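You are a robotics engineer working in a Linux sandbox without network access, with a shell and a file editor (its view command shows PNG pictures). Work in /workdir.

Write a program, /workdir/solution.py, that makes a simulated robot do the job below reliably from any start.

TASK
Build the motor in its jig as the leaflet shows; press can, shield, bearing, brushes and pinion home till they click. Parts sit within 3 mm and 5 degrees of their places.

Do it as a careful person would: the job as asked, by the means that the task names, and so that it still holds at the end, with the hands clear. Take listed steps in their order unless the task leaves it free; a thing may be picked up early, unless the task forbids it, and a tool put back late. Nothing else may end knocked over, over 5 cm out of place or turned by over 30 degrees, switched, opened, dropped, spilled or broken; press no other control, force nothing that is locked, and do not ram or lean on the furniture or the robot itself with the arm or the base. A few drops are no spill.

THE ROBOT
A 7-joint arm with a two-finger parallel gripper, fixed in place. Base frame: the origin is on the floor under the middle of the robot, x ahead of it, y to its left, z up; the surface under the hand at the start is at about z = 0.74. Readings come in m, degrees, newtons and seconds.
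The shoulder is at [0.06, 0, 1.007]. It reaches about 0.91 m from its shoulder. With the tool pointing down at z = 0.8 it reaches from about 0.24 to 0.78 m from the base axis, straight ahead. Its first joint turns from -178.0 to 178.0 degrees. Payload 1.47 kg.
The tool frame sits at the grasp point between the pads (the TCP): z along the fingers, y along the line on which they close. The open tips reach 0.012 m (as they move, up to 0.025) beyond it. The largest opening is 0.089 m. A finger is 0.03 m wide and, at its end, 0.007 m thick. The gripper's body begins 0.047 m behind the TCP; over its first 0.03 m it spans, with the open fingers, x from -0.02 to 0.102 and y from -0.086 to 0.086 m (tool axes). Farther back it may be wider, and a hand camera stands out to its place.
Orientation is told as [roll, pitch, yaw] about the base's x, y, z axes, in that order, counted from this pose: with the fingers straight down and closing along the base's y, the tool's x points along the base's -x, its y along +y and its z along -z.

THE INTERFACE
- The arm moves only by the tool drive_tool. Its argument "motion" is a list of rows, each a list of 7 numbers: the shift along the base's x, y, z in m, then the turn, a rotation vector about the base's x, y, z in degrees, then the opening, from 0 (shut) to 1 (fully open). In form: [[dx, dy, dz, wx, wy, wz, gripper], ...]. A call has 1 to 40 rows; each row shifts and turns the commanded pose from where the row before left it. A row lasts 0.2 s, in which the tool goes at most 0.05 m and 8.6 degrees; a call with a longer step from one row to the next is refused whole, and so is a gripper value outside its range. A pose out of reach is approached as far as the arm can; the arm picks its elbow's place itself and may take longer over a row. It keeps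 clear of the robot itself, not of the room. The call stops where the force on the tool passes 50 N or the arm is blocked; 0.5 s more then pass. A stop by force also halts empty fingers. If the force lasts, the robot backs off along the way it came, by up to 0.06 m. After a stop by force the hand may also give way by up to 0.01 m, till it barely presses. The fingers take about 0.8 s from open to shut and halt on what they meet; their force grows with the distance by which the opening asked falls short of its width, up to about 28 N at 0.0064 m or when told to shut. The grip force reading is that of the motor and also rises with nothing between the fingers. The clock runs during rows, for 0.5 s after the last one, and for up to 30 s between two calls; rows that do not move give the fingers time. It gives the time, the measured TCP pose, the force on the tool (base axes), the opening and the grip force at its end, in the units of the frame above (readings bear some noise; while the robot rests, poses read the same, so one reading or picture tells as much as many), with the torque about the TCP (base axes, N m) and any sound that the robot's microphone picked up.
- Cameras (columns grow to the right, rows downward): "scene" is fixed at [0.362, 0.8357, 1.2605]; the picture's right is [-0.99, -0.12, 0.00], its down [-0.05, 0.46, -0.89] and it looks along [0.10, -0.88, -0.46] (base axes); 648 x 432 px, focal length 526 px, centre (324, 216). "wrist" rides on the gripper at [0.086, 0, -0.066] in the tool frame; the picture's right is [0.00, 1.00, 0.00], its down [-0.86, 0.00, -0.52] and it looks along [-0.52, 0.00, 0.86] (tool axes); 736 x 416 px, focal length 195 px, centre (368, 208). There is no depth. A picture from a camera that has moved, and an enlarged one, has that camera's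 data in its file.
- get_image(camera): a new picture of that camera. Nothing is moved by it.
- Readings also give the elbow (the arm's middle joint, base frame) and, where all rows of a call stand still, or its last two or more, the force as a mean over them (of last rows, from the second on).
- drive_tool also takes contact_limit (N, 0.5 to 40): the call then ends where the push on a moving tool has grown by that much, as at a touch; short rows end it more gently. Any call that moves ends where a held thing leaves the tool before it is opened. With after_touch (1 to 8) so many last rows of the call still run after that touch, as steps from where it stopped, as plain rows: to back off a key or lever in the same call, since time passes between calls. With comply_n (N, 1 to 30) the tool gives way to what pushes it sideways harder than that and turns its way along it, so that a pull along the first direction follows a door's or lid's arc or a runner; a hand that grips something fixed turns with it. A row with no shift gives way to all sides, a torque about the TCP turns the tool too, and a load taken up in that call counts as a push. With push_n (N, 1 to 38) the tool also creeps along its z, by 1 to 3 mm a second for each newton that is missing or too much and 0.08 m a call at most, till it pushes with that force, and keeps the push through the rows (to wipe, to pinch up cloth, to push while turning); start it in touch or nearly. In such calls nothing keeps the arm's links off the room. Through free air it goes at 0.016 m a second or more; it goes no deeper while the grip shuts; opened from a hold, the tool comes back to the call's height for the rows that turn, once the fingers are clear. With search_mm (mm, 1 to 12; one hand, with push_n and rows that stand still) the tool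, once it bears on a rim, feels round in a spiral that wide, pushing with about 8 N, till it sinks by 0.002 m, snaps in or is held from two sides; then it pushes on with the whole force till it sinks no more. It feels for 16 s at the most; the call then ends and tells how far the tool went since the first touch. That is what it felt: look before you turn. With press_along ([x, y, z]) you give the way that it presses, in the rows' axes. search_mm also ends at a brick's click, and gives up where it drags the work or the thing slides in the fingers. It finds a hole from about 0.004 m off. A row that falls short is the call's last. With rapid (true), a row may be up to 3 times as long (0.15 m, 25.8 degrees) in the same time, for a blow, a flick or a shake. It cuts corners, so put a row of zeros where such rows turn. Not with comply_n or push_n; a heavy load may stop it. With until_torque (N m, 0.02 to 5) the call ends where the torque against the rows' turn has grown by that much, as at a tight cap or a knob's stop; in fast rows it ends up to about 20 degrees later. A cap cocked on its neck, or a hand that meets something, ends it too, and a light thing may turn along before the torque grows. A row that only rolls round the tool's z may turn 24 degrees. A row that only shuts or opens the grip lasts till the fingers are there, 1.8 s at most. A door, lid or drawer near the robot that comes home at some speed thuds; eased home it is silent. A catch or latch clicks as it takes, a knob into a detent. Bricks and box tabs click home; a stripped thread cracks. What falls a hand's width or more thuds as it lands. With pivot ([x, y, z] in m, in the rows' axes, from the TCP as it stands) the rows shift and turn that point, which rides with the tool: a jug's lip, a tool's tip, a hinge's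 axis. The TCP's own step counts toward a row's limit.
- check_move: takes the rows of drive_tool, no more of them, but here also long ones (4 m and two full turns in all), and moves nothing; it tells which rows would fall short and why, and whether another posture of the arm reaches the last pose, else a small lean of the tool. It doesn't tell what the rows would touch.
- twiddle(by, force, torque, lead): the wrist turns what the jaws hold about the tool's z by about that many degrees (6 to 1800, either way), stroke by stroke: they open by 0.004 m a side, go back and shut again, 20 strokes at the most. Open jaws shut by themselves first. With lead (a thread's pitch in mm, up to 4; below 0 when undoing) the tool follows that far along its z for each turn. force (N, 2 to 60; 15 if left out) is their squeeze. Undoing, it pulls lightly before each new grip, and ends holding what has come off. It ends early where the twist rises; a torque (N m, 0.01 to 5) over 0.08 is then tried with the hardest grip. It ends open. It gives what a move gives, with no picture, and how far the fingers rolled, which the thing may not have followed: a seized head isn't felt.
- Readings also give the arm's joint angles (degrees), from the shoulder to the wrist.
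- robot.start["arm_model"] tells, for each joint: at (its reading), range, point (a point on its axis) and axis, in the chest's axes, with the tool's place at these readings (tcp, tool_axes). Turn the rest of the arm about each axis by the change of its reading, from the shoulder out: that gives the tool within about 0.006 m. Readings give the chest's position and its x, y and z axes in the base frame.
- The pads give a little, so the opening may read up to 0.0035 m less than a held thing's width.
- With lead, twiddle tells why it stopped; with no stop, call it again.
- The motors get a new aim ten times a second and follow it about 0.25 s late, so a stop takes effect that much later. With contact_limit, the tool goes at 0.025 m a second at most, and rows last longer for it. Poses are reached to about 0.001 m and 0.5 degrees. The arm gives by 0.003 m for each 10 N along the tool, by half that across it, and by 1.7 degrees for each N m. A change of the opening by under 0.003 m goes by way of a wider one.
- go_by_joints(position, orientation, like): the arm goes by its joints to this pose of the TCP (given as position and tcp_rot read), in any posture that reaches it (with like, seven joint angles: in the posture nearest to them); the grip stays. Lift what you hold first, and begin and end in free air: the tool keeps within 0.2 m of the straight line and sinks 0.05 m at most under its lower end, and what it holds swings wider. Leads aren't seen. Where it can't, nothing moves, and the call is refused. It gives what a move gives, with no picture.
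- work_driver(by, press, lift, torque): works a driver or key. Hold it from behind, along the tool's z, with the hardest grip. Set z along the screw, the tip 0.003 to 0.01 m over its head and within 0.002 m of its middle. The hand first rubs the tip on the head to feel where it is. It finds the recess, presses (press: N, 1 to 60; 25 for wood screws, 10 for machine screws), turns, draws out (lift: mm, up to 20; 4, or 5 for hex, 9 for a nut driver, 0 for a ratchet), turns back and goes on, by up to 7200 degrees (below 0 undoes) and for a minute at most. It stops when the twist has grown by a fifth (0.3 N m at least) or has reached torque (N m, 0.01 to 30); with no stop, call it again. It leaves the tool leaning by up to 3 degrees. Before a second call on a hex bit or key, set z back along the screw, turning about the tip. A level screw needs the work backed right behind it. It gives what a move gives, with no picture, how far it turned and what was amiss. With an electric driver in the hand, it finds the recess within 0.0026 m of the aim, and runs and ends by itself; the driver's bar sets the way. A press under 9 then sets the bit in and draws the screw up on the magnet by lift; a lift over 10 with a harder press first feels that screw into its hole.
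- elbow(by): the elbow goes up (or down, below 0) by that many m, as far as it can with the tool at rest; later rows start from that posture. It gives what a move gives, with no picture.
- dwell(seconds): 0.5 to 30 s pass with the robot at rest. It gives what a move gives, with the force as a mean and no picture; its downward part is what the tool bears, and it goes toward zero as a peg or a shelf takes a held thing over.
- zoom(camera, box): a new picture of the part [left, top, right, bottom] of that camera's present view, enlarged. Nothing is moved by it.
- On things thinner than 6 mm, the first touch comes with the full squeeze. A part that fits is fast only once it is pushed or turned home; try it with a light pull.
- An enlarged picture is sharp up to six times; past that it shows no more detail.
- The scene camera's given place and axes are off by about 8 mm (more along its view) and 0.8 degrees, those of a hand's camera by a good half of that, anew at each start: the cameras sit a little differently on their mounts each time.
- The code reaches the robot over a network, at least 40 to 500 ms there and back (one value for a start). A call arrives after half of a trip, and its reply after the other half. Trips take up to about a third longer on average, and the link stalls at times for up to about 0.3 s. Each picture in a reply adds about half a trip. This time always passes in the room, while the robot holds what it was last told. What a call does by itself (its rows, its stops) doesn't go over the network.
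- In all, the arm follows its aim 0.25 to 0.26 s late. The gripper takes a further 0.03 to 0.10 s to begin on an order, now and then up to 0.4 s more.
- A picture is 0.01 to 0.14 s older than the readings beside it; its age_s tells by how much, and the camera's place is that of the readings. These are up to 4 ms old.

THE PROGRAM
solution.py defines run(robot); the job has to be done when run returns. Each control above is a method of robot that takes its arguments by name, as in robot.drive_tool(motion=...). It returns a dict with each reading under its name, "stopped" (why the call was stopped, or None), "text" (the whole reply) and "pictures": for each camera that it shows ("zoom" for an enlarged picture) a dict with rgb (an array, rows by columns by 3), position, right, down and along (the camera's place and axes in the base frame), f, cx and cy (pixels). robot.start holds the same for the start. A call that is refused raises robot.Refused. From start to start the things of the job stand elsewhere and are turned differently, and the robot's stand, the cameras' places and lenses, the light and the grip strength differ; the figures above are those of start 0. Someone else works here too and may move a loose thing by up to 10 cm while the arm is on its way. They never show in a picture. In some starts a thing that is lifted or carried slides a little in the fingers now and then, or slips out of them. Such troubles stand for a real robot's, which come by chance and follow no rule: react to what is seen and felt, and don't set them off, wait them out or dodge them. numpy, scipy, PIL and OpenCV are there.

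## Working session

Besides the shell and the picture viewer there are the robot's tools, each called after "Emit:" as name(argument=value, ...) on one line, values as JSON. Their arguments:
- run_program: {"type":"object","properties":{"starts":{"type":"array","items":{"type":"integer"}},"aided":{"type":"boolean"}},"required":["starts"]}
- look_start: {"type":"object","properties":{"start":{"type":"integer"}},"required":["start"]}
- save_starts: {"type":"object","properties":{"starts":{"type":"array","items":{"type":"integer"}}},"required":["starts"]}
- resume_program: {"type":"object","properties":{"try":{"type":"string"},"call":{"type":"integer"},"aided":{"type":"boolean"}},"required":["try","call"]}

Start 0 reads:
clock: 0.0
position: [0.4534, -0.0352, 1.0842]
tcp_rot: [0.0, 0.0, 0.0]
wrist_force: [-0.8, 0.8, 0.2]
ft_torque: [0.0, -0.02, 0.01]
width: 0.0887
grasp_force: 0.1
joint angles: [77.8, -42.7, -56.5, 111.8, -34.6, 94.2, -153.1]
elbow: [0.064, -0.1836, 1.2415]
chest position: [-0.0, 0.0001, 1.007]
chest axes: [[1.0, 0.0, 0.0], [0.0, 1.0, 0.0], [0.0, 0.0, 1.0]]
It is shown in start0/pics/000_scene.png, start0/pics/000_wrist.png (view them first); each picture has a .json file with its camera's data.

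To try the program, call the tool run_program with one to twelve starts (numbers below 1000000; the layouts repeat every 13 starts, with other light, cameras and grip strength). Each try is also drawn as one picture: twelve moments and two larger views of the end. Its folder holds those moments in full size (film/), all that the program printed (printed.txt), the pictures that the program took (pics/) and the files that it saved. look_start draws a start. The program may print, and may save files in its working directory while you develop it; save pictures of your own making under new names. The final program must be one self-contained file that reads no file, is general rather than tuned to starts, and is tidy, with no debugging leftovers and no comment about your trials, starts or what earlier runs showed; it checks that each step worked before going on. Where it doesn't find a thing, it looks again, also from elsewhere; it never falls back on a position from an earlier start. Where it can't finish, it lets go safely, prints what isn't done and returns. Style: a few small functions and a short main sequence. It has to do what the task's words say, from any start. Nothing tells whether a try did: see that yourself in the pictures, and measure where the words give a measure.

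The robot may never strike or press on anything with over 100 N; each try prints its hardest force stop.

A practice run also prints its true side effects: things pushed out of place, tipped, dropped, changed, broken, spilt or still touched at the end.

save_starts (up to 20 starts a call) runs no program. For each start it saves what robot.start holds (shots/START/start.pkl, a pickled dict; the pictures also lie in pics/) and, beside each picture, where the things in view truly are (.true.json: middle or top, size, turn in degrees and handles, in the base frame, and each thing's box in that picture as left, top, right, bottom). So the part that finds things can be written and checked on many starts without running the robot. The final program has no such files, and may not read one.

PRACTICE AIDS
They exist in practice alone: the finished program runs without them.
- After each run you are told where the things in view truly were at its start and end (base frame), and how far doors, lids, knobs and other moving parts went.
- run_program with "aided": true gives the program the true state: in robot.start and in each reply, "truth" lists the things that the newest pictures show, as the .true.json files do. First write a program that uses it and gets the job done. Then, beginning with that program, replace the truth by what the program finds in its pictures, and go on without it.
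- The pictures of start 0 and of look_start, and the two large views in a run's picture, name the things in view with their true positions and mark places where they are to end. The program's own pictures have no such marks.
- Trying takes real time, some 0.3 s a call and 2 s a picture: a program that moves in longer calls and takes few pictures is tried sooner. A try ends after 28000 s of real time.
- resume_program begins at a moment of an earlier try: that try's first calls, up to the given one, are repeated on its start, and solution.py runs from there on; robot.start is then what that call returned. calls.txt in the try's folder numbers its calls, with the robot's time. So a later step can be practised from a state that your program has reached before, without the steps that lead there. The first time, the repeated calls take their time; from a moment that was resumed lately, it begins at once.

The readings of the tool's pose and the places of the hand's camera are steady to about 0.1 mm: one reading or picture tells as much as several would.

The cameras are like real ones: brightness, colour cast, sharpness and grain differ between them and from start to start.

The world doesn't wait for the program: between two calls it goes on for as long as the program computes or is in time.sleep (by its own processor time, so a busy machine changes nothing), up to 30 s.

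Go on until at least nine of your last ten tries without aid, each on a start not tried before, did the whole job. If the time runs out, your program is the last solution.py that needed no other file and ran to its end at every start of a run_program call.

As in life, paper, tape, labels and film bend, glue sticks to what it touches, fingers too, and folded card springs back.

```bash
cd /workdir; ls -laR . | head -50; cat start0/pics/*.json; nproc; free -g; python3 -V
```

```text
.:
total 16
drwxr-xr-x  4 agent agent 4096 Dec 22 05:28 .
drwxr-xr-x 22 root  root  4096 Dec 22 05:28 ..
drwxr-xr-x  2 agent agent 4096 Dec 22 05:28 pics
drwxr-xr-x  3 agent agent 4096 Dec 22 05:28 start0

./pics:
total 8
drwxr-xr-x 2 agent agent 4096 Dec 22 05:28 .
drwxr-xr-x 4 agent agent 4096 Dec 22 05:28 ..

./start0:
total 12
drwxr-xr-x 3 agent agent 4096 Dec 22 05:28 .
drwxr-xr-x 4 agent agent 4096 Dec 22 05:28 ..
drwxr-xr-x 2 agent agent 4096 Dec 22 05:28 pics

./start0/pics:
total 768
drwxr-xr-x 2 agent agent   4096 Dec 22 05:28 .
drwxr-xr-x 3 agent agent   4096 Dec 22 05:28 ..
-rw-r--r-- 1 agent agent    198 Jan  1  1970 000_scene.json
-rw-r--r-- 1 agent agent 391835 Jan  1  1970 000_scene.png
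-rw-r--r-- 1 agent agent    194 Jan  1  1970 000_wrist.json
-rw-r--r-- 1 agent agent 374355 Jan  1  1970 000_wrist.png
{"position": [0.362, 0.8357, 1.2605], "right": [-0.9933, -0.1155, 0.0], "down": [-0.0531, 0.4572, -0.8878], "along": [0.1025, -0.8818, -0.4603], "f": 526.3, "cx": 324.0, "cy": 216.0, "age_s": 0.087}{"position": [0.3672, -0.0352, 1.1505], "right": [-0.0002, 1.0, -0.0], "down": [0.8563, 0.0002, 0.5166], "along": [0.5166, 0.0001, -0.8563], "f": 195.4, "cx": 368.0, "cy": 208.0, "age_s": 0.019}2
               total        used        free      shared  buff/cache   available
Mem:               3           0           3           0           0           3
Swap:              0           0           0
Python 3.13.15
```

View /workdir/start0/pics/000_scene.png

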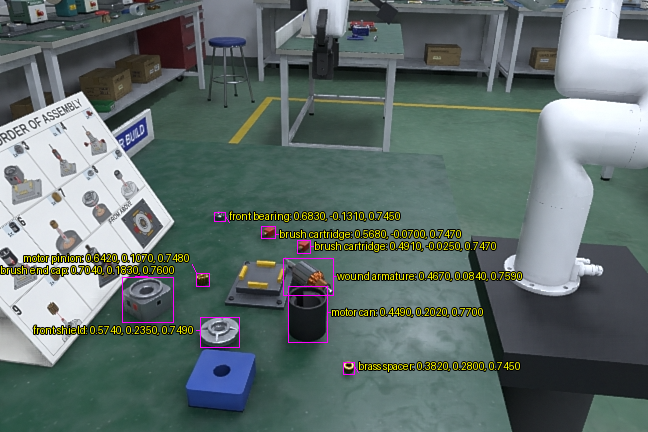

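View /workdir/start0/pics/000_wrist.png

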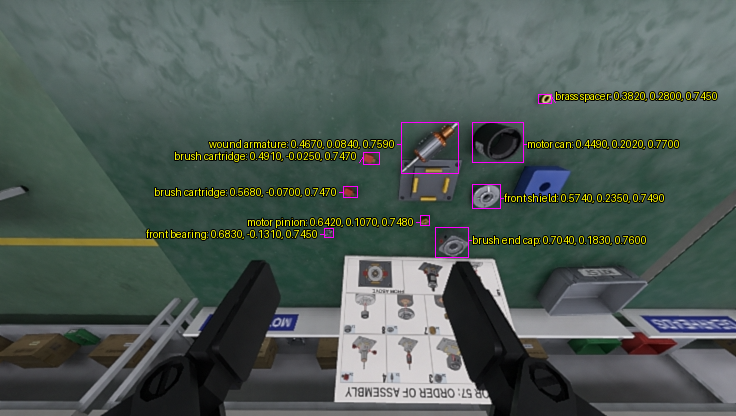

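Emit:
save_starts(starts=[0,1,2,3,4,5,6,7,8,9,10,11,12])

```text
shots/0: start.pkl, pics/000_scene.true.json, pics/000_wrist.true.json
shots/1: start.pkl, pics/000_scene.true.json, pics/000_wrist.true.json
shots/2: start.pkl, pics/000_scene.true.json, pics/000_wrist.true.json
shots/3: start.pkl, pics/000_scene.true.json, pics/000_wrist.true.json
shots/4: start.pkl, pics/000_scene.true.json, pics/000_wrist.true.json
shots/5: start.pkl, pics/000_scene.true.json, pics/000_wrist.true.json
shots/6: start.pkl, pics/000_scene.true.json, pics/000_wrist.true.json
shots/7: start.pkl, pics/000_scene.true.json, pics/000_wrist.true.json
shots/8: start.pkl, pics/000_scene.true.json, pics/000_wrist.true.json
shots/9: start.pkl, pics/000_scene.true.json, pics/000_wrist.true.json
shots/10: start.pkl, pics/000_scene.true.json, pics/000_wrist.true.json
shots/11: start.pkl, pics/000_scene.true.json, pics/000_wrist.true.json
shots/12: start.pkl, pics/000_scene.true.json, pics/000_wrist.true.json
```

```bash
cd /workdir; ls -R shots/0; cat shots/0/pics/000_scene.true.json; echo; cat shots/0/pics/000_wrist.true.json; echo; python3 -c "
import pickle
s=pickle.load(open('shots/0/start.pkl','rb'))
for k,v in s.items():
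    if k=='pictures':
        for c,p in v.items(): print(c,{a:(b if a!='rgb' else b.shape) for a,b in p.items()})
    else: print(k,repr(v))
"; pip list 2>/dev/null
```

```text
shots/0:
pics
start.pkl

shots/0/pics:
000_scene.json
000_scene.png
000_scene.true.json
000_wrist.json
000_wrist.png
000_wrist.true.json
{"time_s": 0.0, "things": [{"name": "brush end cap", "centre": [0.704, 0.183, 0.76], "size": [0.056, 0.056, 0.04], "yaw": 150.0, "tilt": 0, "foot_top_z": [0.74, 0.78], "box": [122, 277, 173, 322]}, {"name": "wound armature", "centre": [0.467, 0.084, 0.759], "size": [0.037, 0.037, 0.13], "yaw": 46.0, "tilt": 90, "foot_top_z": [0.74, 0.777], "box": [283, 258, 333, 295]}, {"name": "brass spacer", "centre": [0.382, 0.28, 0.745], "size": [0.014, 0.014, 0.01], "yaw": -165.0, "tilt": 0, "foot_top_z": [0.74, 0.749], "box": [343, 362, 354, 374]}, {"name": "motor can", "centre": [0.449, 0.202, 0.77], "size": [0.057, 0.057, 0.06], "yaw": 42.0, "tilt": 0, "foot_top_z": [0.74, 0.8], "box": [288, 286, 327, 342]}, {"name": "front shield", "centre": [0.574, 0.235, 0.749], "size": [0.057, 0.057, 0.019], "yaw": -38.0, "tilt": 0, "foot_top_z": [0.74, 0.759], "box": [200, 317, 239, 347]}, {"name": "front bearing", "centre": [0.683, -0.131, 0.745], "size": [0.022, 0.022, 0.011], "yaw": 128.0, "tilt": 0, "foot_top_z": [0.74, 0.751], "box": [214, 212, 225, 221]}, {"name": "brush cartridge", "centre": [0.568, -0.07, 0.747], "size": [0.015, 0.015, 0.031], "yaw": -30.0, "tilt": 90, "foot_top_z": [0.74, 0.755], "box": [261, 226, 275, 238]}, {"name": "brush cartridge", "centre": [0.491, -0.025, 0.747], "size": [0.015, 0.015, 0.031], "yaw": -23.0, "tilt": 90, "foot_top_z": [0.74, 0.755], "box": [297, 240, 310, 253]}, {"name": "motor pinion", "centre": [0.642, 0.107, 0.748], "size": [0.019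, 0.019, 0.016], "yaw": 71.0, "tilt": 0, "foot_top_z": [0.74, 0.756], "box": [196, 273, 209, 286]}]}
{"time_s": 0.0, "things": [{"name": "brush end cap", "centre": [0.704, 0.183, 0.76], "size": [0.056, 0.056, 0.04], "yaw": 150.0, "tilt": 0, "foot_top_z": [0.74, 0.78], "box": [435, 227, 468, 257]}, {"name": "wound armature", "centre": [0.467, 0.084, 0.759], "size": [0.037, 0.037, 0.13], "yaw": 46.0, "tilt": 90, "foot_top_z": [0.74, 0.777], "box": [401, 122, 458, 173]}, {"name": "brass spacer", "centre": [0.382, 0.28, 0.745], "size": [0.014, 0.014, 0.01], "yaw": -165.0, "tilt": 0, "foot_top_z": [0.74, 0.749], "box": [538, 94, 551, 103]}, {"name": "motor can", "centre": [0.449, 0.202, 0.77], "size": [0.057, 0.057, 0.06], "yaw": 42.0, "tilt": 0, "foot_top_z": [0.74, 0.8], "box": [472, 122, 523, 162]}, {"name": "front shield", "centre": [0.574, 0.235, 0.749], "size": [0.057, 0.057, 0.019], "yaw": -38.0, "tilt": 0, "foot_top_z": [0.74, 0.759], "box": [472, 184, 500, 208]}, {"name": "front bearing", "centre": [0.683, -0.131, 0.745], "size": [0.022, 0.022, 0.011], "yaw": 128.0, "tilt": 0, "foot_top_z": [0.74, 0.751], "box": [324, 228, 333, 237]}, {"name": "brush cartridge", "centre": [0.568, -0.07, 0.747], "size": [0.015, 0.015, 0.031], "yaw": -30.0, "tilt": 90, "foot_top_z": [0.74, 0.755], "box": [343, 186, 357, 197]}, {"name": "brush cartridge", "centre": [0.491, -0.025, 0.747], "size": [0.015, 0.015, 0.031], "yaw": -23.0, "tilt": 90, "foot_top_z": [0.74, 0.755], "box": [363, 152, 379, 164]}, {"name": "motor pinion", "centre": [0.642, 0.107, 0.748], "size": [0.019, 0.019, 0.016], "yaw": 71.0, "tilt": 0, "foot_top_z": [0.74, 0.756], "box": [420, 215, 429, 225]}]}
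stopped None
text 'clock: 0.0\nposition: [0.4534, -0.0352, 1.0842]\ntcp_rot: [0.0, 0.0, 0.0]\nwrist_force: [-0.8, 0.8, 0.2]\nft_torque: [0.0, -0.02, 0.01]\nwidth: 0.0887\ngrasp_force: 0.1\njoint angles: [77.8, -42.7, -56.5, 111.8, -34.6, 94.2, -153.1]\nelbow: [0.064, -0.1836, 1.2415]\nchest position: [-0.0, 0.0001, 1.007]\nchest axes: [[1.0, 0.0, 0.0], [0.0, 1.0, 0.0], [0.0, 0.0, 1.0]]'
clock 0.0
position [0.4534, -0.0352, 1.0842]
tcp_rot [0.0, 0.0, 0.0]
wrist_force [-0.8, 0.8, 0.2]
ft_torque [0.0, -0.02, 0.01]
width 0.0887
grasp_force 0.1
joint angles [77.8, -42.7, -56.5, 111.8, -34.6, 94.2, -153.1]
elbow [0.064, -0.1836, 1.2415]
chest position [-0.0, 0.0001, 1.007]
chest axes [[1.0, 0.0, 0.0], [0.0, 1.0, 0.0], [0.0, 0.0, 1.0]]
scene {'position': array([0.362 , 0.8357, 1.2605]), 'right': array([-0.9933, -0.1155,  0.    ]), 'down': array([-0.0531,  0.4572, -0.8878]), 'along': array([ 0.1025, -0.8818, -0.4603]), 'f': 526.3, 'cx': 324.0, 'cy': 216.0, 'age_s': 0.087, 'rgb': (432, 648, 3)}
wrist {'position': array([ 0.3672, -0.0352,  1.1505]), 'right': array([-2.e-04,  1.e+00, -0.e+00]), 'down': array([8.563e-01, 2.000e-04, 5.166e-01]), 'along': array([ 5.166e-01,  1.000e-04, -8.563e-01]), 'f': 195.4, 'cx': 368.0, 'cy': 208.0, 'age_s': 0.019, 'rgb': (416, 736, 3)}
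arm_model {'at': [77.8, -42.69, -56.51, 111.84, -34.56, 94.22, -153.11], 'range': [[-175.0, 175.0], [-116.0, 118.0], [-175.0, 175.0], [-3.0, 181.0], [-175.0, 175.0], [-95.0, 178.0], [-175.0, 175.0]], 'point': [[0.06, 0.0, 0.0], [0.06, 0.0, 0.0], [0.018, -0.1942, 0.2154], [0.0653, -0.1826, 0.235], [0.3856, -0.0695, 0.3239], [0.3856, -0.0695, 0.3239], [0.4535, -0.0352, 0.227]], 'axis': [[0.0, 0.0, 1.0], [-0.9774, 0.2112, 0.0], [-0.1432, -0.6628, 0.735], [-0.4098, 0.7157, 0.5655], [0.8895, 0.451, 0.0739], [-0.4522, 0.8919, -0.0003], [0.0003, -0.0002, -1.0]], 'slides': [False, False, False, False, False, False, False], 'tcp': [0.4535, -0.0352, 0.0772], 'tool_axes': [[-1.0, 0.0, -0.0003], [0.0, 1.0, -0.0002], [0.0003, -0.0002, -1.0]]}
```

```bash
cd /workdir; cat > solution.py <<'E'
import numpy as np
from PIL import Image
def save(r,name):
    for c,p in r['pictures'].items():
        Image.fromarray(p['rgb']).save(f'{name}_{c}.png')
        print(name,c,p['rgb'].shape,{k:v for k,v in p.items() if k!='rgb'})
def run(robot):
    print(robot.start.get('truth'))
    r=robot.zoom(camera='wrist',box=[330,250,520,410]); save(r,'a'); print(r['text'])
    r=robot.zoom(camera='wrist',box=[390,110,580,270]); save(r,'b')
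    r=robot.zoom(camera='scene',box=[0,90,180,370]); save(r,'c')
    r=robot.zoom(camera='scene',box=[200,230,340,330]); save(r,'d')
    r=robot.drive_tool(motion=[[0.03,0.028,-0.008,0,-5,0,1]]*6); print(r['text'], r.keys()); save(r,'e')
    r=robot.get_image(camera='wrist'); save(r,'f')
    r=robot.zoom(camera='wrist',box=[250,100,490,330]); save(r,'g')
E
```

```text
(no output)
```

Emit:
run_program(starts=[0], aided=true)

```text
start 0: the program ran to its end; ended at 6 s after 7 calls; force stops 0; side effects: none; picture: runs/002_start0/film.png
truly, at the start (base frame, m): brush end cap middle [0.704, 0.183, 0.76], turned 150.0 degrees; wound armature middle [0.467, 0.084, 0.759], turned 46.0 degrees; brass spacer middle [0.382, 0.28, 0.745], turned -165.0 degrees; motor can middle [0.449, 0.202, 0.77], turned 42.0 degrees; front shield middle [0.574, 0.235, 0.749], turned -38.0 degrees; front bearing middle [0.683, -0.131, 0.745], turned 128.0 degrees; brush cartridge middle [0.568, -0.07, 0.747], turned -30.0 degrees; brush cartridge middle [0.491, -0.025, 0.747], turned -23.0 degrees; motor pinion middle [0.642, 0.107, 0.748], turned 71.0 degrees
truly, at the end (base frame, m): brush end cap middle [0.704, 0.183, 0.76], turned 150.0 degrees; wound armature middle [0.467, 0.084, 0.759], turned 46.0 degrees; brass spacer middle [0.382, 0.28, 0.745], turned -165.0 degrees; motor can middle [0.449, 0.202, 0.77], turned 42.0 degrees; front shield middle [0.574, 0.235, 0.749], turned -38.0 degrees; front bearing middle [0.683, -0.131, 0.745], turned 128.0 degrees; brush cartridge middle [0.568, -0.07, 0.747], turned -30.0 degrees; brush cartridge middle [0.491, -0.025, 0.747], turned -23.0 degrees; motor pinion middle [0.642, 0.107, 0.748],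 turned 71.0 degrees; leaflet middle [0.868, 0.114, 0.873], turned -92.0 degrees; armature stand middle [0.54, 0.335, 0.756], turned -90.0 degrees
 [0.015, 0.015, 0.031], 'yaw': -23.0, 'tilt': 90, 'foot_top_z': [0.74, 0.755]}, {'name': 'motor pinion', 'centre': [0.642, 0.107, 0.748], 'size': [0.019, 0.019, 0.016], 'yaw': 71.0, 'tilt': 0, 'foot_top_z': [0.74, 0.756]}]
a zoom (416, 736, 3) {'position': array([ 0.3672, -0.0352,  1.1505]), 'right': array([-3.e-04,  1.e+00, -2.e-04]), 'down': array([8.563e-01, 3.000e-04, 5.165e-01]), 'along': array([ 0.5165, -0.    , -0.8563]), 'f': 508.1, 'cx': 219.8, 'cy': -109.2, 'age_s': 0.031}
2.60 times; it has an f, cx and cy of its own
b zoom (416, 736, 3) {'position': array([ 0.3673, -0.0352,  1.1505]), 'right': array([-2.e-04,  1.e+00, -0.e+00]), 'down': array([8.562e-01, 2.000e-04, 5.166e-01]), 'along': array([ 5.166e-01,  1.000e-04, -8.562e-01]), 'f': 508.1, 'cx': 63.8, 'cy': 254.8, 'age_s': 0.026}
c zoom (432, 648, 3) {'position': array([0.362 , 0.8357, 1.2605]), 'right': array([-0.9933, -0.1155,  0.    ]), 'down': array([-0.0531,  0.4572, -0.8878]), 'along': array([ 0.1025, -0.8818, -0.4603]), 'f': 812.0, 'cx': 499.9, 'cy': 194.4, 'age_s': 0.077}
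d zoom (432, 648, 3) {'position': array([0.362 , 0.8357, 1.2605]), 'right': array([-0.9933, -0.1155,  0.    ]), 'down': array([-0.0531,  0.4572, -0.8878]), 'along': array([ 0.1025, -0.8818, -0.4603]), 'f': 2273.6, 'cx': 557.3, 'cy': -60.5, 'age_s': 0.038}
clock: 4.5
position: [0.6326, 0.1331, 1.0366]
tcp_rot: [-0.3, -29.7, 0.1]
wrist_force: [-0.9, 0.6, 0.0]
ft_torque: [-0.05, 0.0, -0.02]
width: 0.0887
grasp_force: 0.1
joint angles: [115.2, -22.6, -91.0, 111.6, -46.3, 46.5, -135.1]
elbow: [0.1548, -0.0795, 1.2757]
joints allow a turn about the tool's z of: [330.0, -50.0]
chest position: [-0.0, 0.0002, 1.007]
chest axes: [[1.0, 0.0001, 0.0], [-0.0001, 1.0, -0.0001], [0.0, 0.0001, 1.0]] dict_keys(['stopped', 'text', 'clock', 'position', 'tcp_rot', 'wrist_force', 'ft_torque', 'width', 'grasp_force', 'joint angles', 'elbow', "joints allow a turn about the tool's z of", 'chest position', 'chest axes', 'truth', 'pictures'])
f wrist (416, 736, 3) {'position': array([0.5255, 0.1324, 1.0495]), 'right': array([ 0.0016,  1.    , -0.0048]), 'down': array([0.4819, 0.0034, 0.8763]), 'along': array([ 0.8763, -0.0036, -0.4819]), 'f': 195.4, 'cx': 368.0, 'cy': 208.0, 'age_s': 0.036}
g zoom (416, 736, 3) {'position': array([0.5255, 0.1323, 1.0502]), 'right': array([ 8.0e-04,  1.0e+00, -4.7e-03]), 'down': array([0.4814, 0.0038, 0.8764]), 'along': array([ 0.8764, -0.0029, -0.4814]), 'f': 353.4, 'cx': 364.4, 'cy': 195.3, 'age_s': 0.048}
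```

```bash
cd /workdir; ls -R runs | head -60; cat runs/002_start0/calls.txt
```

```text
runs:
002_start0

runs/002_start0:
a_zoom.png
b_zoom.png
c_zoom.png
calls.txt
d_zoom.png
f_wrist.png
film
film.png
g_zoom.png
pics
printed.txt
solution.py

runs/002_start0/film:
00_0s.png
01_0s.png
02_0s.png
03_5s.png
04_5s.png
05_5s.png
06_5s.png
07_5s.png
08_5s.png
09_6s.png
10_6s.png
11_6s.png

runs/002_start0/pics:
000_scene.json
000_scene.png
000_wrist.json
000_wrist.png
001_zoom.json
001_zoom.png
002_zoom.json
002_zoom.png
003_zoom.json
003_zoom.png
004_zoom.json
004_zoom.png
006_wrist.json
006_wrist.png
007_zoom.json
007_zoom.png
1 0.2 s zoom
2 0.8 s zoom
3 1.5 s zoom
4 2.1 s zoom
5 4.5 s drive_tool
6 4.8 s get_image
7 5.4 s zoom
```

View /workdir/runs/002_start0/g_zoom.png

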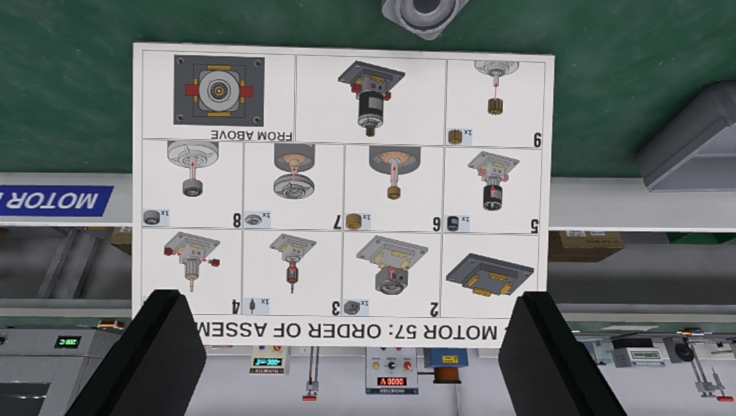

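View /workdir/runs/002_start0/b_zoom.png

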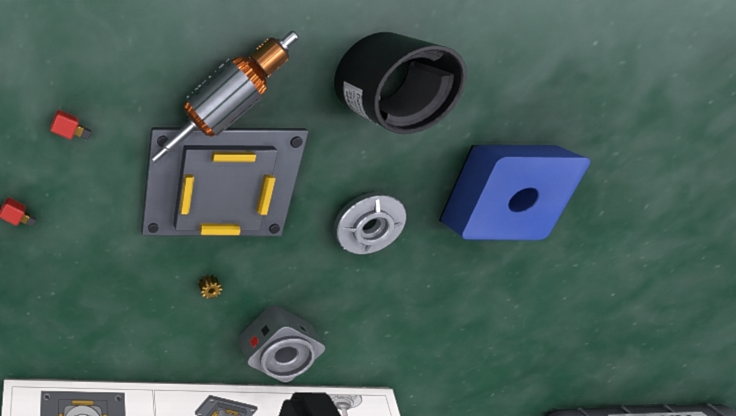

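View /workdir/runs/002_start0/d_zoom.png

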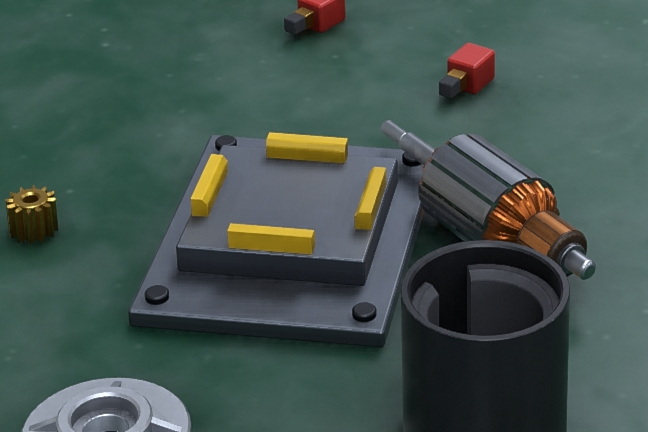

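View /workdir/runs/002_start0/film.png

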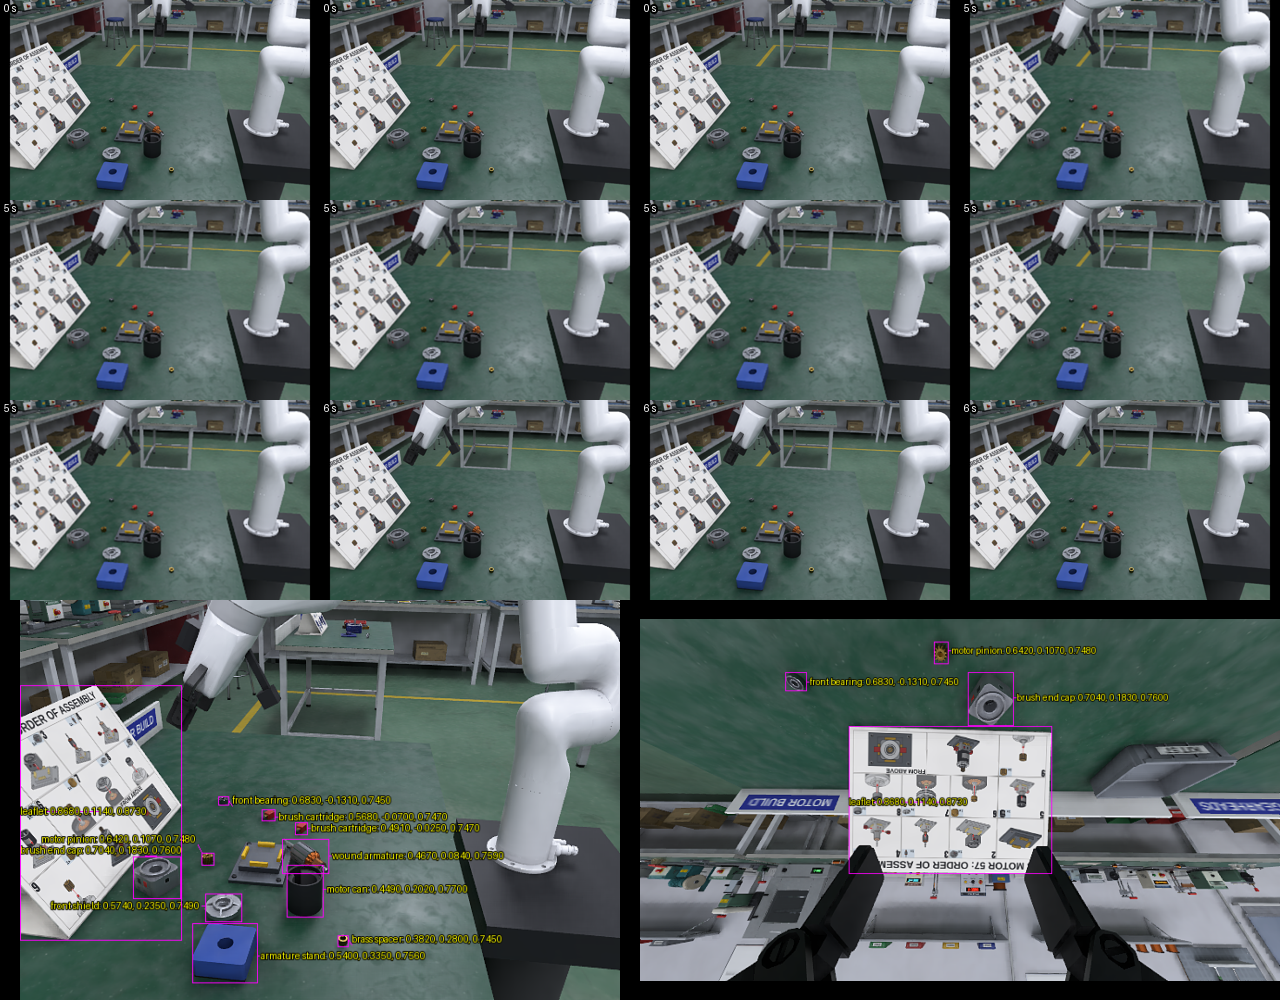

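```bash
cd /workdir; cat > solution.py <<'E'
import numpy as np
from PIL import Image
def save(r,name):
    for c,p in r['pictures'].items():
        Image.fromarray(p['rgb'][::-1,::-1]).save(f'{name}.png')
def run(robot):
    r=robot.drive_tool(motion=[[0.03,0.028,-0.008,0,-5,0,1]]*6)
    # g zoom coords -> view
    def v(x,y): return (368+(x-364.4)*195.4/353.4, 208+(y-195.3)*195.4/353.4)
    k=0
    for (a,b,c,d) in [(340,225,555,345),(130,225,345,345),(340,135,555,240),(130,135,345,240),(340,45,555,150),(130,40,345,150)]:
        x0,y0=v(a,b);x1,y1=v(c,d)
        save(robot.zoom(camera='wrist',box=[int(x0),int(y0),int(x1),int(y1)]),f'L{k}');k+=1
E
python3 - <<'E'
from PIL import Image
import pickle,json
W=Image.new('RGB',(4*480,4*330))
for i in range(13):
    s=pickle.load(open(f'/workdir/shots/{i}/start.pkl','rb'))
    im=Image.fromarray(s['pictures']['wrist']['rgb']).crop((128,0,608,330))
    W.paste(im,((i%4)*480,(i//4)*330))
    print(i,s['position'],s['tcp_rot'],s['chest position'],s['joint angles'],s['pictures']['scene']['position'],s['pictures']['wrist']['f'],s['pictures']['scene']['f'],s['pictures']['wrist']['rgb'].shape)
    T={}
    for c in ('scene','wrist'):
        for t in json.load(open(f'/workdir/shots/{i}/pics/000_{c}.true.json'))['things']:
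            T[(t['name'],tuple(t['centre']))]=t
    print('   ','; '.join(f"{t['name']} {t['centre']} {t['yaw']} {t['tilt']}" for t in T.values()))
W.save('/workdir/pics/all.png')
E
```

```text
0 [0.4534, -0.0352, 1.0842] [0.0, 0.0, 0.0] [-0.0, 0.0001, 1.007] [77.8, -42.7, -56.5, 111.8, -34.6, 94.2, -153.1] [0.362  0.8357 1.2605] 195.4 526.3 (416, 736, 3)
    brush end cap [0.704, 0.183, 0.76] 150.0 0; wound armature [0.467, 0.084, 0.759] 46.0 90; brass spacer [0.382, 0.28, 0.745] -165.0 0; motor can [0.449, 0.202, 0.77] 42.0 0; front shield [0.574, 0.235, 0.749] -38.0 0; front bearing [0.683, -0.131, 0.745] 128.0 0; brush cartridge [0.568, -0.07, 0.747] -30.0 90; brush cartridge [0.491, -0.025, 0.747] -23.0 90; motor pinion [0.642, 0.107, 0.748] 71.0 0
1 [0.4854, 0.0085, 1.0625] [0.0, 0.0, 0.0] [-0.0001, -0.0001, 1.007] [86.8, -37.1, -64.1, 110.4, -32.9, 88.3, -150.6] [ 0.0247 -0.5896  1.07  ] 195.4 590.1 (416, 736, 3)
    brush end cap [0.457, 0.281, 0.76] -123.0 0; wound armature [0.662, 0.245, 0.759] -165.0 90; brass spacer [0.506, -0.155, 0.745] 3.0 0; motor can [0.425, 0.067, 0.77] 136.0 0; front shield [0.675, 0.088, 0.749] -140.0 0; front bearing [0.381, 0.174, 0.745] -145.0 0; brush cartridge [0.607, 0.007, 0.747] 13.0 90; brush cartridge [0.586, -0.087, 0.747] -2.0 90; motor pinion [0.547, 0.045, 0.748] 100.0 0
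2 [0.4216, -0.1909, 1.0857] [0.0, 0.0, 0.0] [0.0, 0.0001, 1.0071] [-43.5, -13.9, 13.6, 111.5, 3.3, 82.0, 149.2] [0.2926 0.7908 1.1653] 195.4 593.5 (416, 736, 3)
    brush end cap [0.692, -0.01, 0.76] -114.0 0; wound armature [0.487, 0.035, 0.759] 6.0 90; brass spacer [0.532, 0.259, 0.745] 142.0 0; motor can [0.74, 0.126, 0.77] -125.0 0; front shield [0.73, 0.261, 0.749] -64.0 0; front bearing [0.466, -0.069, 0.745] 83.0 0; brush cartridge [0.62, 0.051, 0.747] -10.0 90; brush cartridge [0.616, -0.052, 0.747] -23.0 90; motor pinion [0.605, -0.002, 0.748] 84.0 0
3 [0.4022, 0.3512, 1.0885] [0.0, 0.0, 0.0] [-0.0001, -0.0, 1.0071] [44.3, 2.5, 1.5, 94.0, -0.1, 83.5, -134.2] [ 0.1775 -0.5921  1.2291] 195.4 593.5 (416, 736, 3)
    brush end cap [0.548, 0.268, 0.76] -108.0 0; wound armature [0.675, 0.189, 0.759] -25.0 90; brass spacer [0.498, 0.168, 0.745] 175.0 0; motor can [0.738, 0.363, 0.77] -126.0 0; front shield [0.573, -0.111, 0.749] -63.0 0; front bearing [0.709, 0.042, 0.745] -167.0 0; brush cartridge [0.437, 0.063, 0.747] -8.0 90; brush cartridge [0.585, -0.005, 0.747] 6.0 90; motor pinion [0.652, 0.026, 0.748] -144.0 0; armature stand [0.59, 0.385, 0.756] -90.0 0
4 [0.3444, 0.1245, 1.0257] [0.0, 0.0, 0.0] [-0.0, 0.0001, 1.0071] [55.8, -37.2, -24.7, 136.8, -14.9, 78.2, -141.1] [0.0845 0.832  1.1857] 195.4 593.5 (416, 736, 3)
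    brush end cap [0.396, 0.269, 0.76] -69.0 0; wound armature [0.412, 0.14, 0.759] -166.0 90; brass spacer [0.584, 0.2, 0.745] -120.0 0; motor can [0.653, 0.226, 0.77] 174.0 0; front shield [0.524, -0.222, 0.749] 114.0 0; front bearing [0.494, 0.201, 0.745] -7.0 0; brush cartridge [0.627, -0.051, 0.747] 14.0 90; brush cartridge [0.525, -0.072, 0.747] -11.0 90; motor pinion [0.737, 0.081, 0.748] 55.0 0; armature stand [0.54, 0.335, 0.756] -90.0 0
5 [0.3624, -0.2881, 1.0868] [0.0, 0.0, 0.0] [-0.0001, 0.0, 1.007] [-32.5, -12.0, -9.9, 109.8, -2.1, 82.0, 138.2] [-0.011  -0.742   1.1147] 195.4 593.5 (416, 736, 3)
    brush end cap [0.393, 0.149, 0.76] -163.0 0; wound armature [0.593, 0.162, 0.778] 87.0 90; brass spacer [0.633, -0.012, 0.745] -125.0 0; motor can [0.765, 0.144, 0.77] 72.0 0; front shield [0.679, -0.162, 0.749] 99.0 0; front bearing [0.502, -0.077, 0.745] -31.0 0; brush cartridge [0.662, 0.037, 0.747] 4.0 90; brush cartridge [0.418, 0.041, 0.747] -27.0 90; motor pinion [0.448, -0.1, 0.748] -23.0 0
6 [0.3225, 0.313, 1.0051] [0.0, 0.0, 0.0] [-0.0, 0.0001, 1.007] [49.0, -13.0, 1.0, 124.4, 0.2, 68.6, -130.2] [ 0.2568 -0.2958  1.4755] 195.4 588.2 (416, 736, 3)
    brush end cap [0.649, 0.271, 0.76] -86.0 0; wound armature [0.674, 0.591, 0.759] -162.0 90; brass spacer [0.419, 0.284, 0.745] 50.0 0; motor can [0.596, 0.414, 0.77] -122.0 0; front shield [0.402, 0.104, 0.749] -138.0 0; front bearing [0.438, 0.332, 0.745] 103.0 0; brush cartridge [0.51, 0.19, 0.747] -7.0 90; brush cartridge [0.511, 0.066, 0.747] 4.0 90; motor pinion [0.388, 0.346, 0.748] 157.0 0; armature stand [0.54, 0.535, 0.756] -90.0 0
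7 [0.2476, 0.3839, 1.0799] [0.0, 0.0, 0.0] [0.0, 0.0, 1.007] [63.1, -10.0, 0.7, 109.2, 0.1, 80.9, -116.2] [ 0.2708 -0.3003  1.569 ] 195.4 593.5 (416, 736, 3)
    brush end cap [0.443, 0.261, 0.76] -125.0 0; wound armature [0.59, 0.342, 0.759] -43.0 90; brass spacer [0.67, -0.012, 0.745] 16.0 0; motor can [0.735, 0.329, 0.77] 138.0 0; front shield [0.476, 0.152, 0.749] 74.0 0; front bearing [0.734, -0.083, 0.745] 144.0 0; brush cartridge [0.526, 0.061, 0.747] 32.0 90; brush cartridge [0.442, 0.05, 0.747] -30.0 90; motor pinion [0.682, 0.164, 0.748] 8.0 0
8 [0.4423, 0.1369, 0.9852] [0.0, 0.0, 0.0] [0.0001, -0.0001, 1.007] [95.2, -34.4, -63.2, 125.6, -31.6, 74.1, -133.7] [0.2013 0.9486 1.1605] 195.4 593.5 (416, 736, 3)
    brush end cap [0.42, 0.236, 0.76] 106.0 0; wound armature [0.328, 0.356, 0.759] -49.0 90; brass spacer [0.647, 0.28, 0.745] -53.0 0; motor can [0.694, 0.141, 0.77] -99.0 0; front shield [0.628, -0.024, 0.749] -35.0 0; front bearing [0.455, 0.107, 0.745] -55.0 0; brush cartridge [0.381, 0.135, 0.747] -26.0 90; brush cartridge [0.554, 0.079, 0.747] -16.0 90; motor pinion [0.575, -0.102, 0.748] -170.0 0; armature stand [0.54, 0.435, 0.756] -90.0 0
9 [0.463, -0.1583, 1.085] [0.0, 0.0, 0.0] [-0.0001, -0.0001, 1.007] [-52.5, -10.2, 28.0, 107.1, 4.8, 81.9, 154.4] [0.0613 0.7743 1.116 ] 195.4 593.5 (416, 736, 3)
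    brush end cap [0.675, 0.322, 0.76] 169.0 0; wound armature [0.799, 0.411, 0.759] -81.0 90; brass spacer [0.579, -0.012, 0.745] 7.0 0; motor can [0.514, 0.263, 0.77] -172.0 0; front shield [0.806, 0.135, 0.749] -63.0 0; front bearing [0.417, 0.168, 0.745] -8.0 0; brush cartridge [0.723, 0.209, 0.747] 30.0 90; brush cartridge [0.498, 0.018, 0.747] 34.0 90; motor pinion [0.549, 0.162, 0.748] -26.0 0
10 [0.3934, 0.3611, 1.0661] [0.0, 0.0, 0.0] [0.0001, -0.0001, 1.007] [46.0, 2.4, 1.3, 97.9, -0.1, 79.8, -132.7] [-0.2089  1.1638  1.1961] 195.4 593.5 (416, 736, 3)
    brush end cap [0.423, 0.375, 0.76] -73.0 0; wound armature [0.66, 0.425, 0.759] 153.0 90; brass spacer [0.621, 0.14, 0.745] -177.0 0; motor can [0.675, 0.287, 0.77] -24.0 0; front shield [0.416, 0.217, 0.749] 10.0 0; front bearing [0.492, -0.003, 0.745] -7.0 0; brush cartridge [0.54, 0.16, 0.747] 3.0 90; brush cartridge [0.518, 0.088, 0.747] -8.0 90; motor pinion [0.678, 0.133, 0.748] -140.0 0; armature stand [0.54, 0.535, 0.756] -90.0 0
11 [0.2696, 0.338, 0.9966] [0.0, 0.0, 0.0] [-0.0, -0.0002, 1.007] [58.8, -14.9, -0.6, 127.5, -0.2, 67.4, -121.7] [0.0559 0.9875 1.0433] 195.4 593.5 (416, 736, 3)
    brush end cap [0.406, 0.1, 0.76] 171.0 0; wound armature [0.685, 0.473, 0.759] -1.0 90; brass spacer [0.546, 0.447, 0.745] -148.0 0; motor can [0.685, 0.33, 0.77] 17.0 0; front shield [0.623, 0.1, 0.749] 81.0 0; front bearing [0.6, 0.002, 0.745] 12.0 0; brush cartridge [0.402, 0.296, 0.747] 45.0 90; brush cartridge [0.413, 0.182, 0.747] -41.0 90; motor pinion [0.47, 0.232, 0.748] 100.0 0; armature stand [0.54, 0.535, 0.756] -90.0 0
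12 [0.3807, 0.3235, 1.0143] [0.0, 0.0, 0.0] [-0.0, -0.0, 1.0069] [44.8, -4.2, 0.5, 113.8, 0.0, 70.4, -134.8] [-0.0153 -0.3726  1.1428] 195.4 593.5 (416, 736, 3)
    brush end cap [0.462, 0.334, 0.76] -98.0 0; wound armature [0.652, 0.25, 0.759] 93.0 90; brass spacer [0.669, 0.089, 0.745] -69.0 0; motor can [0.712, 0.387, 0.77] 140.0 0; front shield [0.71, 0.165, 0.749] -116.0 0; front bearing [0.277, 0.131, 0.745] -58.0 0; brush cartridge [0.505, 0.063, 0.747] -20.0 90; brush cartridge [0.48, -0.013, 0.747] 0.0 90; motor pinion [0.549, 0.089, 0.748] 24.0 0; armature stand [0.54, 0.435, 0.756] -90.0 0
```

Emit:
run_program(starts=[0])

```text
start 0: the program ran to its end; ended at 6 s after 7 calls; force stops 0; side effects: none; picture: runs/003_start0/film.png
truly, at the start (base frame, m): brush end cap middle [0.704, 0.183, 0.76], turned 150.0 degrees; wound armature middle [0.467, 0.084, 0.759], turned 46.0 degrees; brass spacer middle [0.382, 0.28, 0.745], turned -165.0 degrees; motor can middle [0.449, 0.202, 0.77], turned 42.0 degrees; front shield middle [0.574, 0.235, 0.749], turned -38.0 degrees; front bearing middle [0.683, -0.131, 0.745], turned 128.0 degrees; brush cartridge middle [0.568, -0.07, 0.747], turned -30.0 degrees; brush cartridge middle [0.491, -0.025, 0.747], turned -23.0 degrees; motor pinion middle [0.642, 0.107, 0.748], turned 71.0 degrees
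truly, at the end (base frame, m): brush end cap middle [0.704, 0.183, 0.76], turned 150.0 degrees; wound armature middle [0.467, 0.084, 0.759], turned 46.0 degrees; brass spacer middle [0.382, 0.28, 0.745], turned -165.0 degrees; motor can middle [0.449, 0.202, 0.77], turned 42.0 degrees; front shield middle [0.574, 0.235, 0.749], turned -38.0 degrees; front bearing middle [0.683, -0.131, 0.745], turned 128.0 degrees; brush cartridge middle [0.568, -0.07, 0.747], turned -30.0 degrees; brush cartridge middle [0.491, -0.025, 0.747], turned -23.0 degrees; motor pinion middle [0.642, 0.107, 0.748], turned 71.0 degrees; leaflet middle [0.868, 0.114, 0.873], turned -92.0 degrees; armature stand middle [0.54, 0.335, 0.756], turned -90.0 degrees
```

View /workdir/pics/all.png

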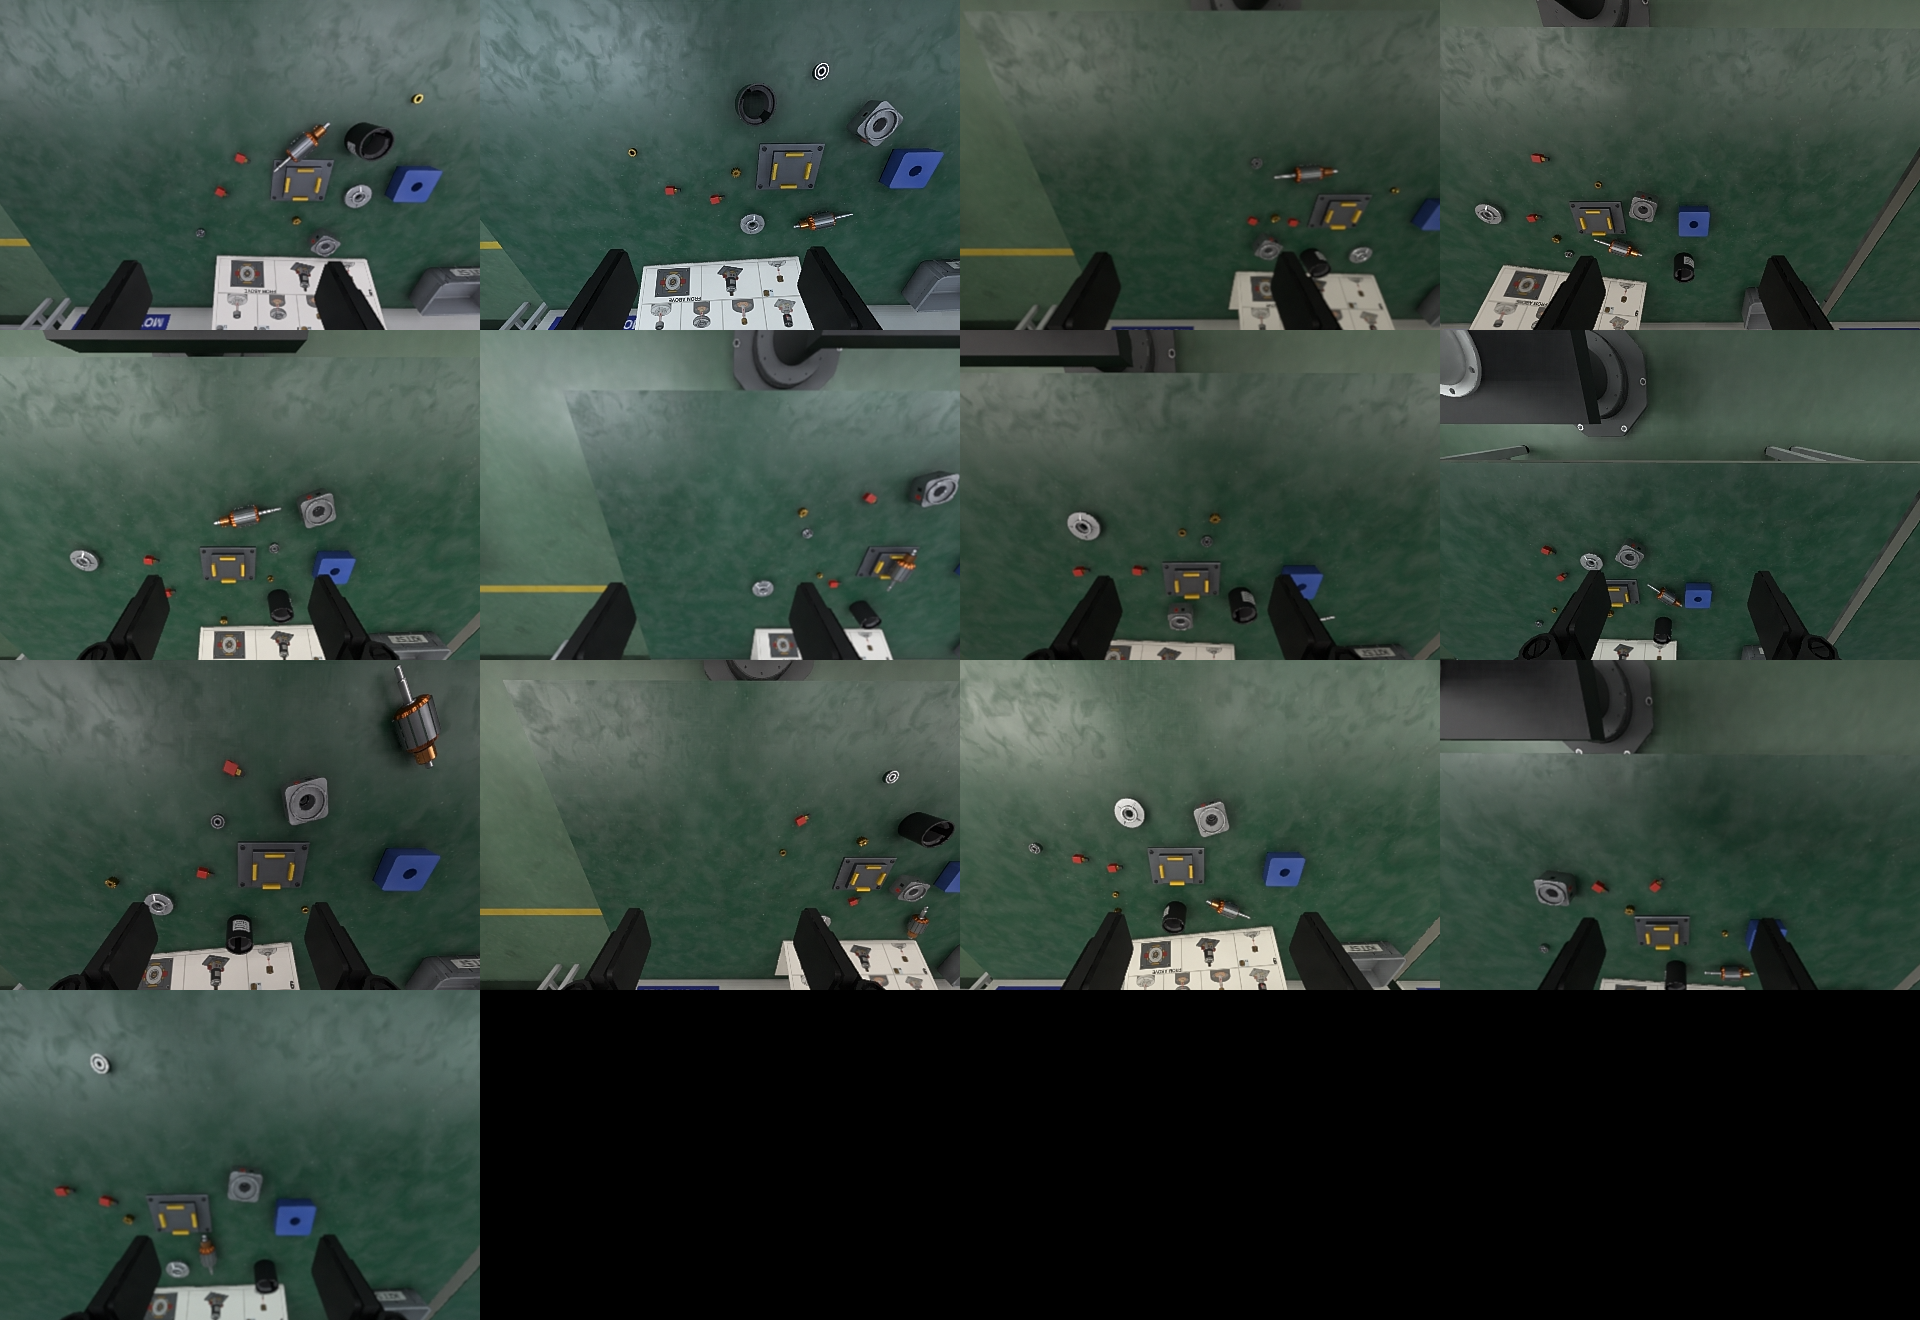

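```bash
cd /workdir; python3 - <<'E'
from PIL import Image
W=Image.new('RGB',(2*736,3*416))
for k in range(6):
    W.paste(Image.open(f'runs/003_start0/L{k}.png'),((k%2)*736,(k//2)*416))
W.save('pics/leaf.png')
E
```

```text
(no output)
```

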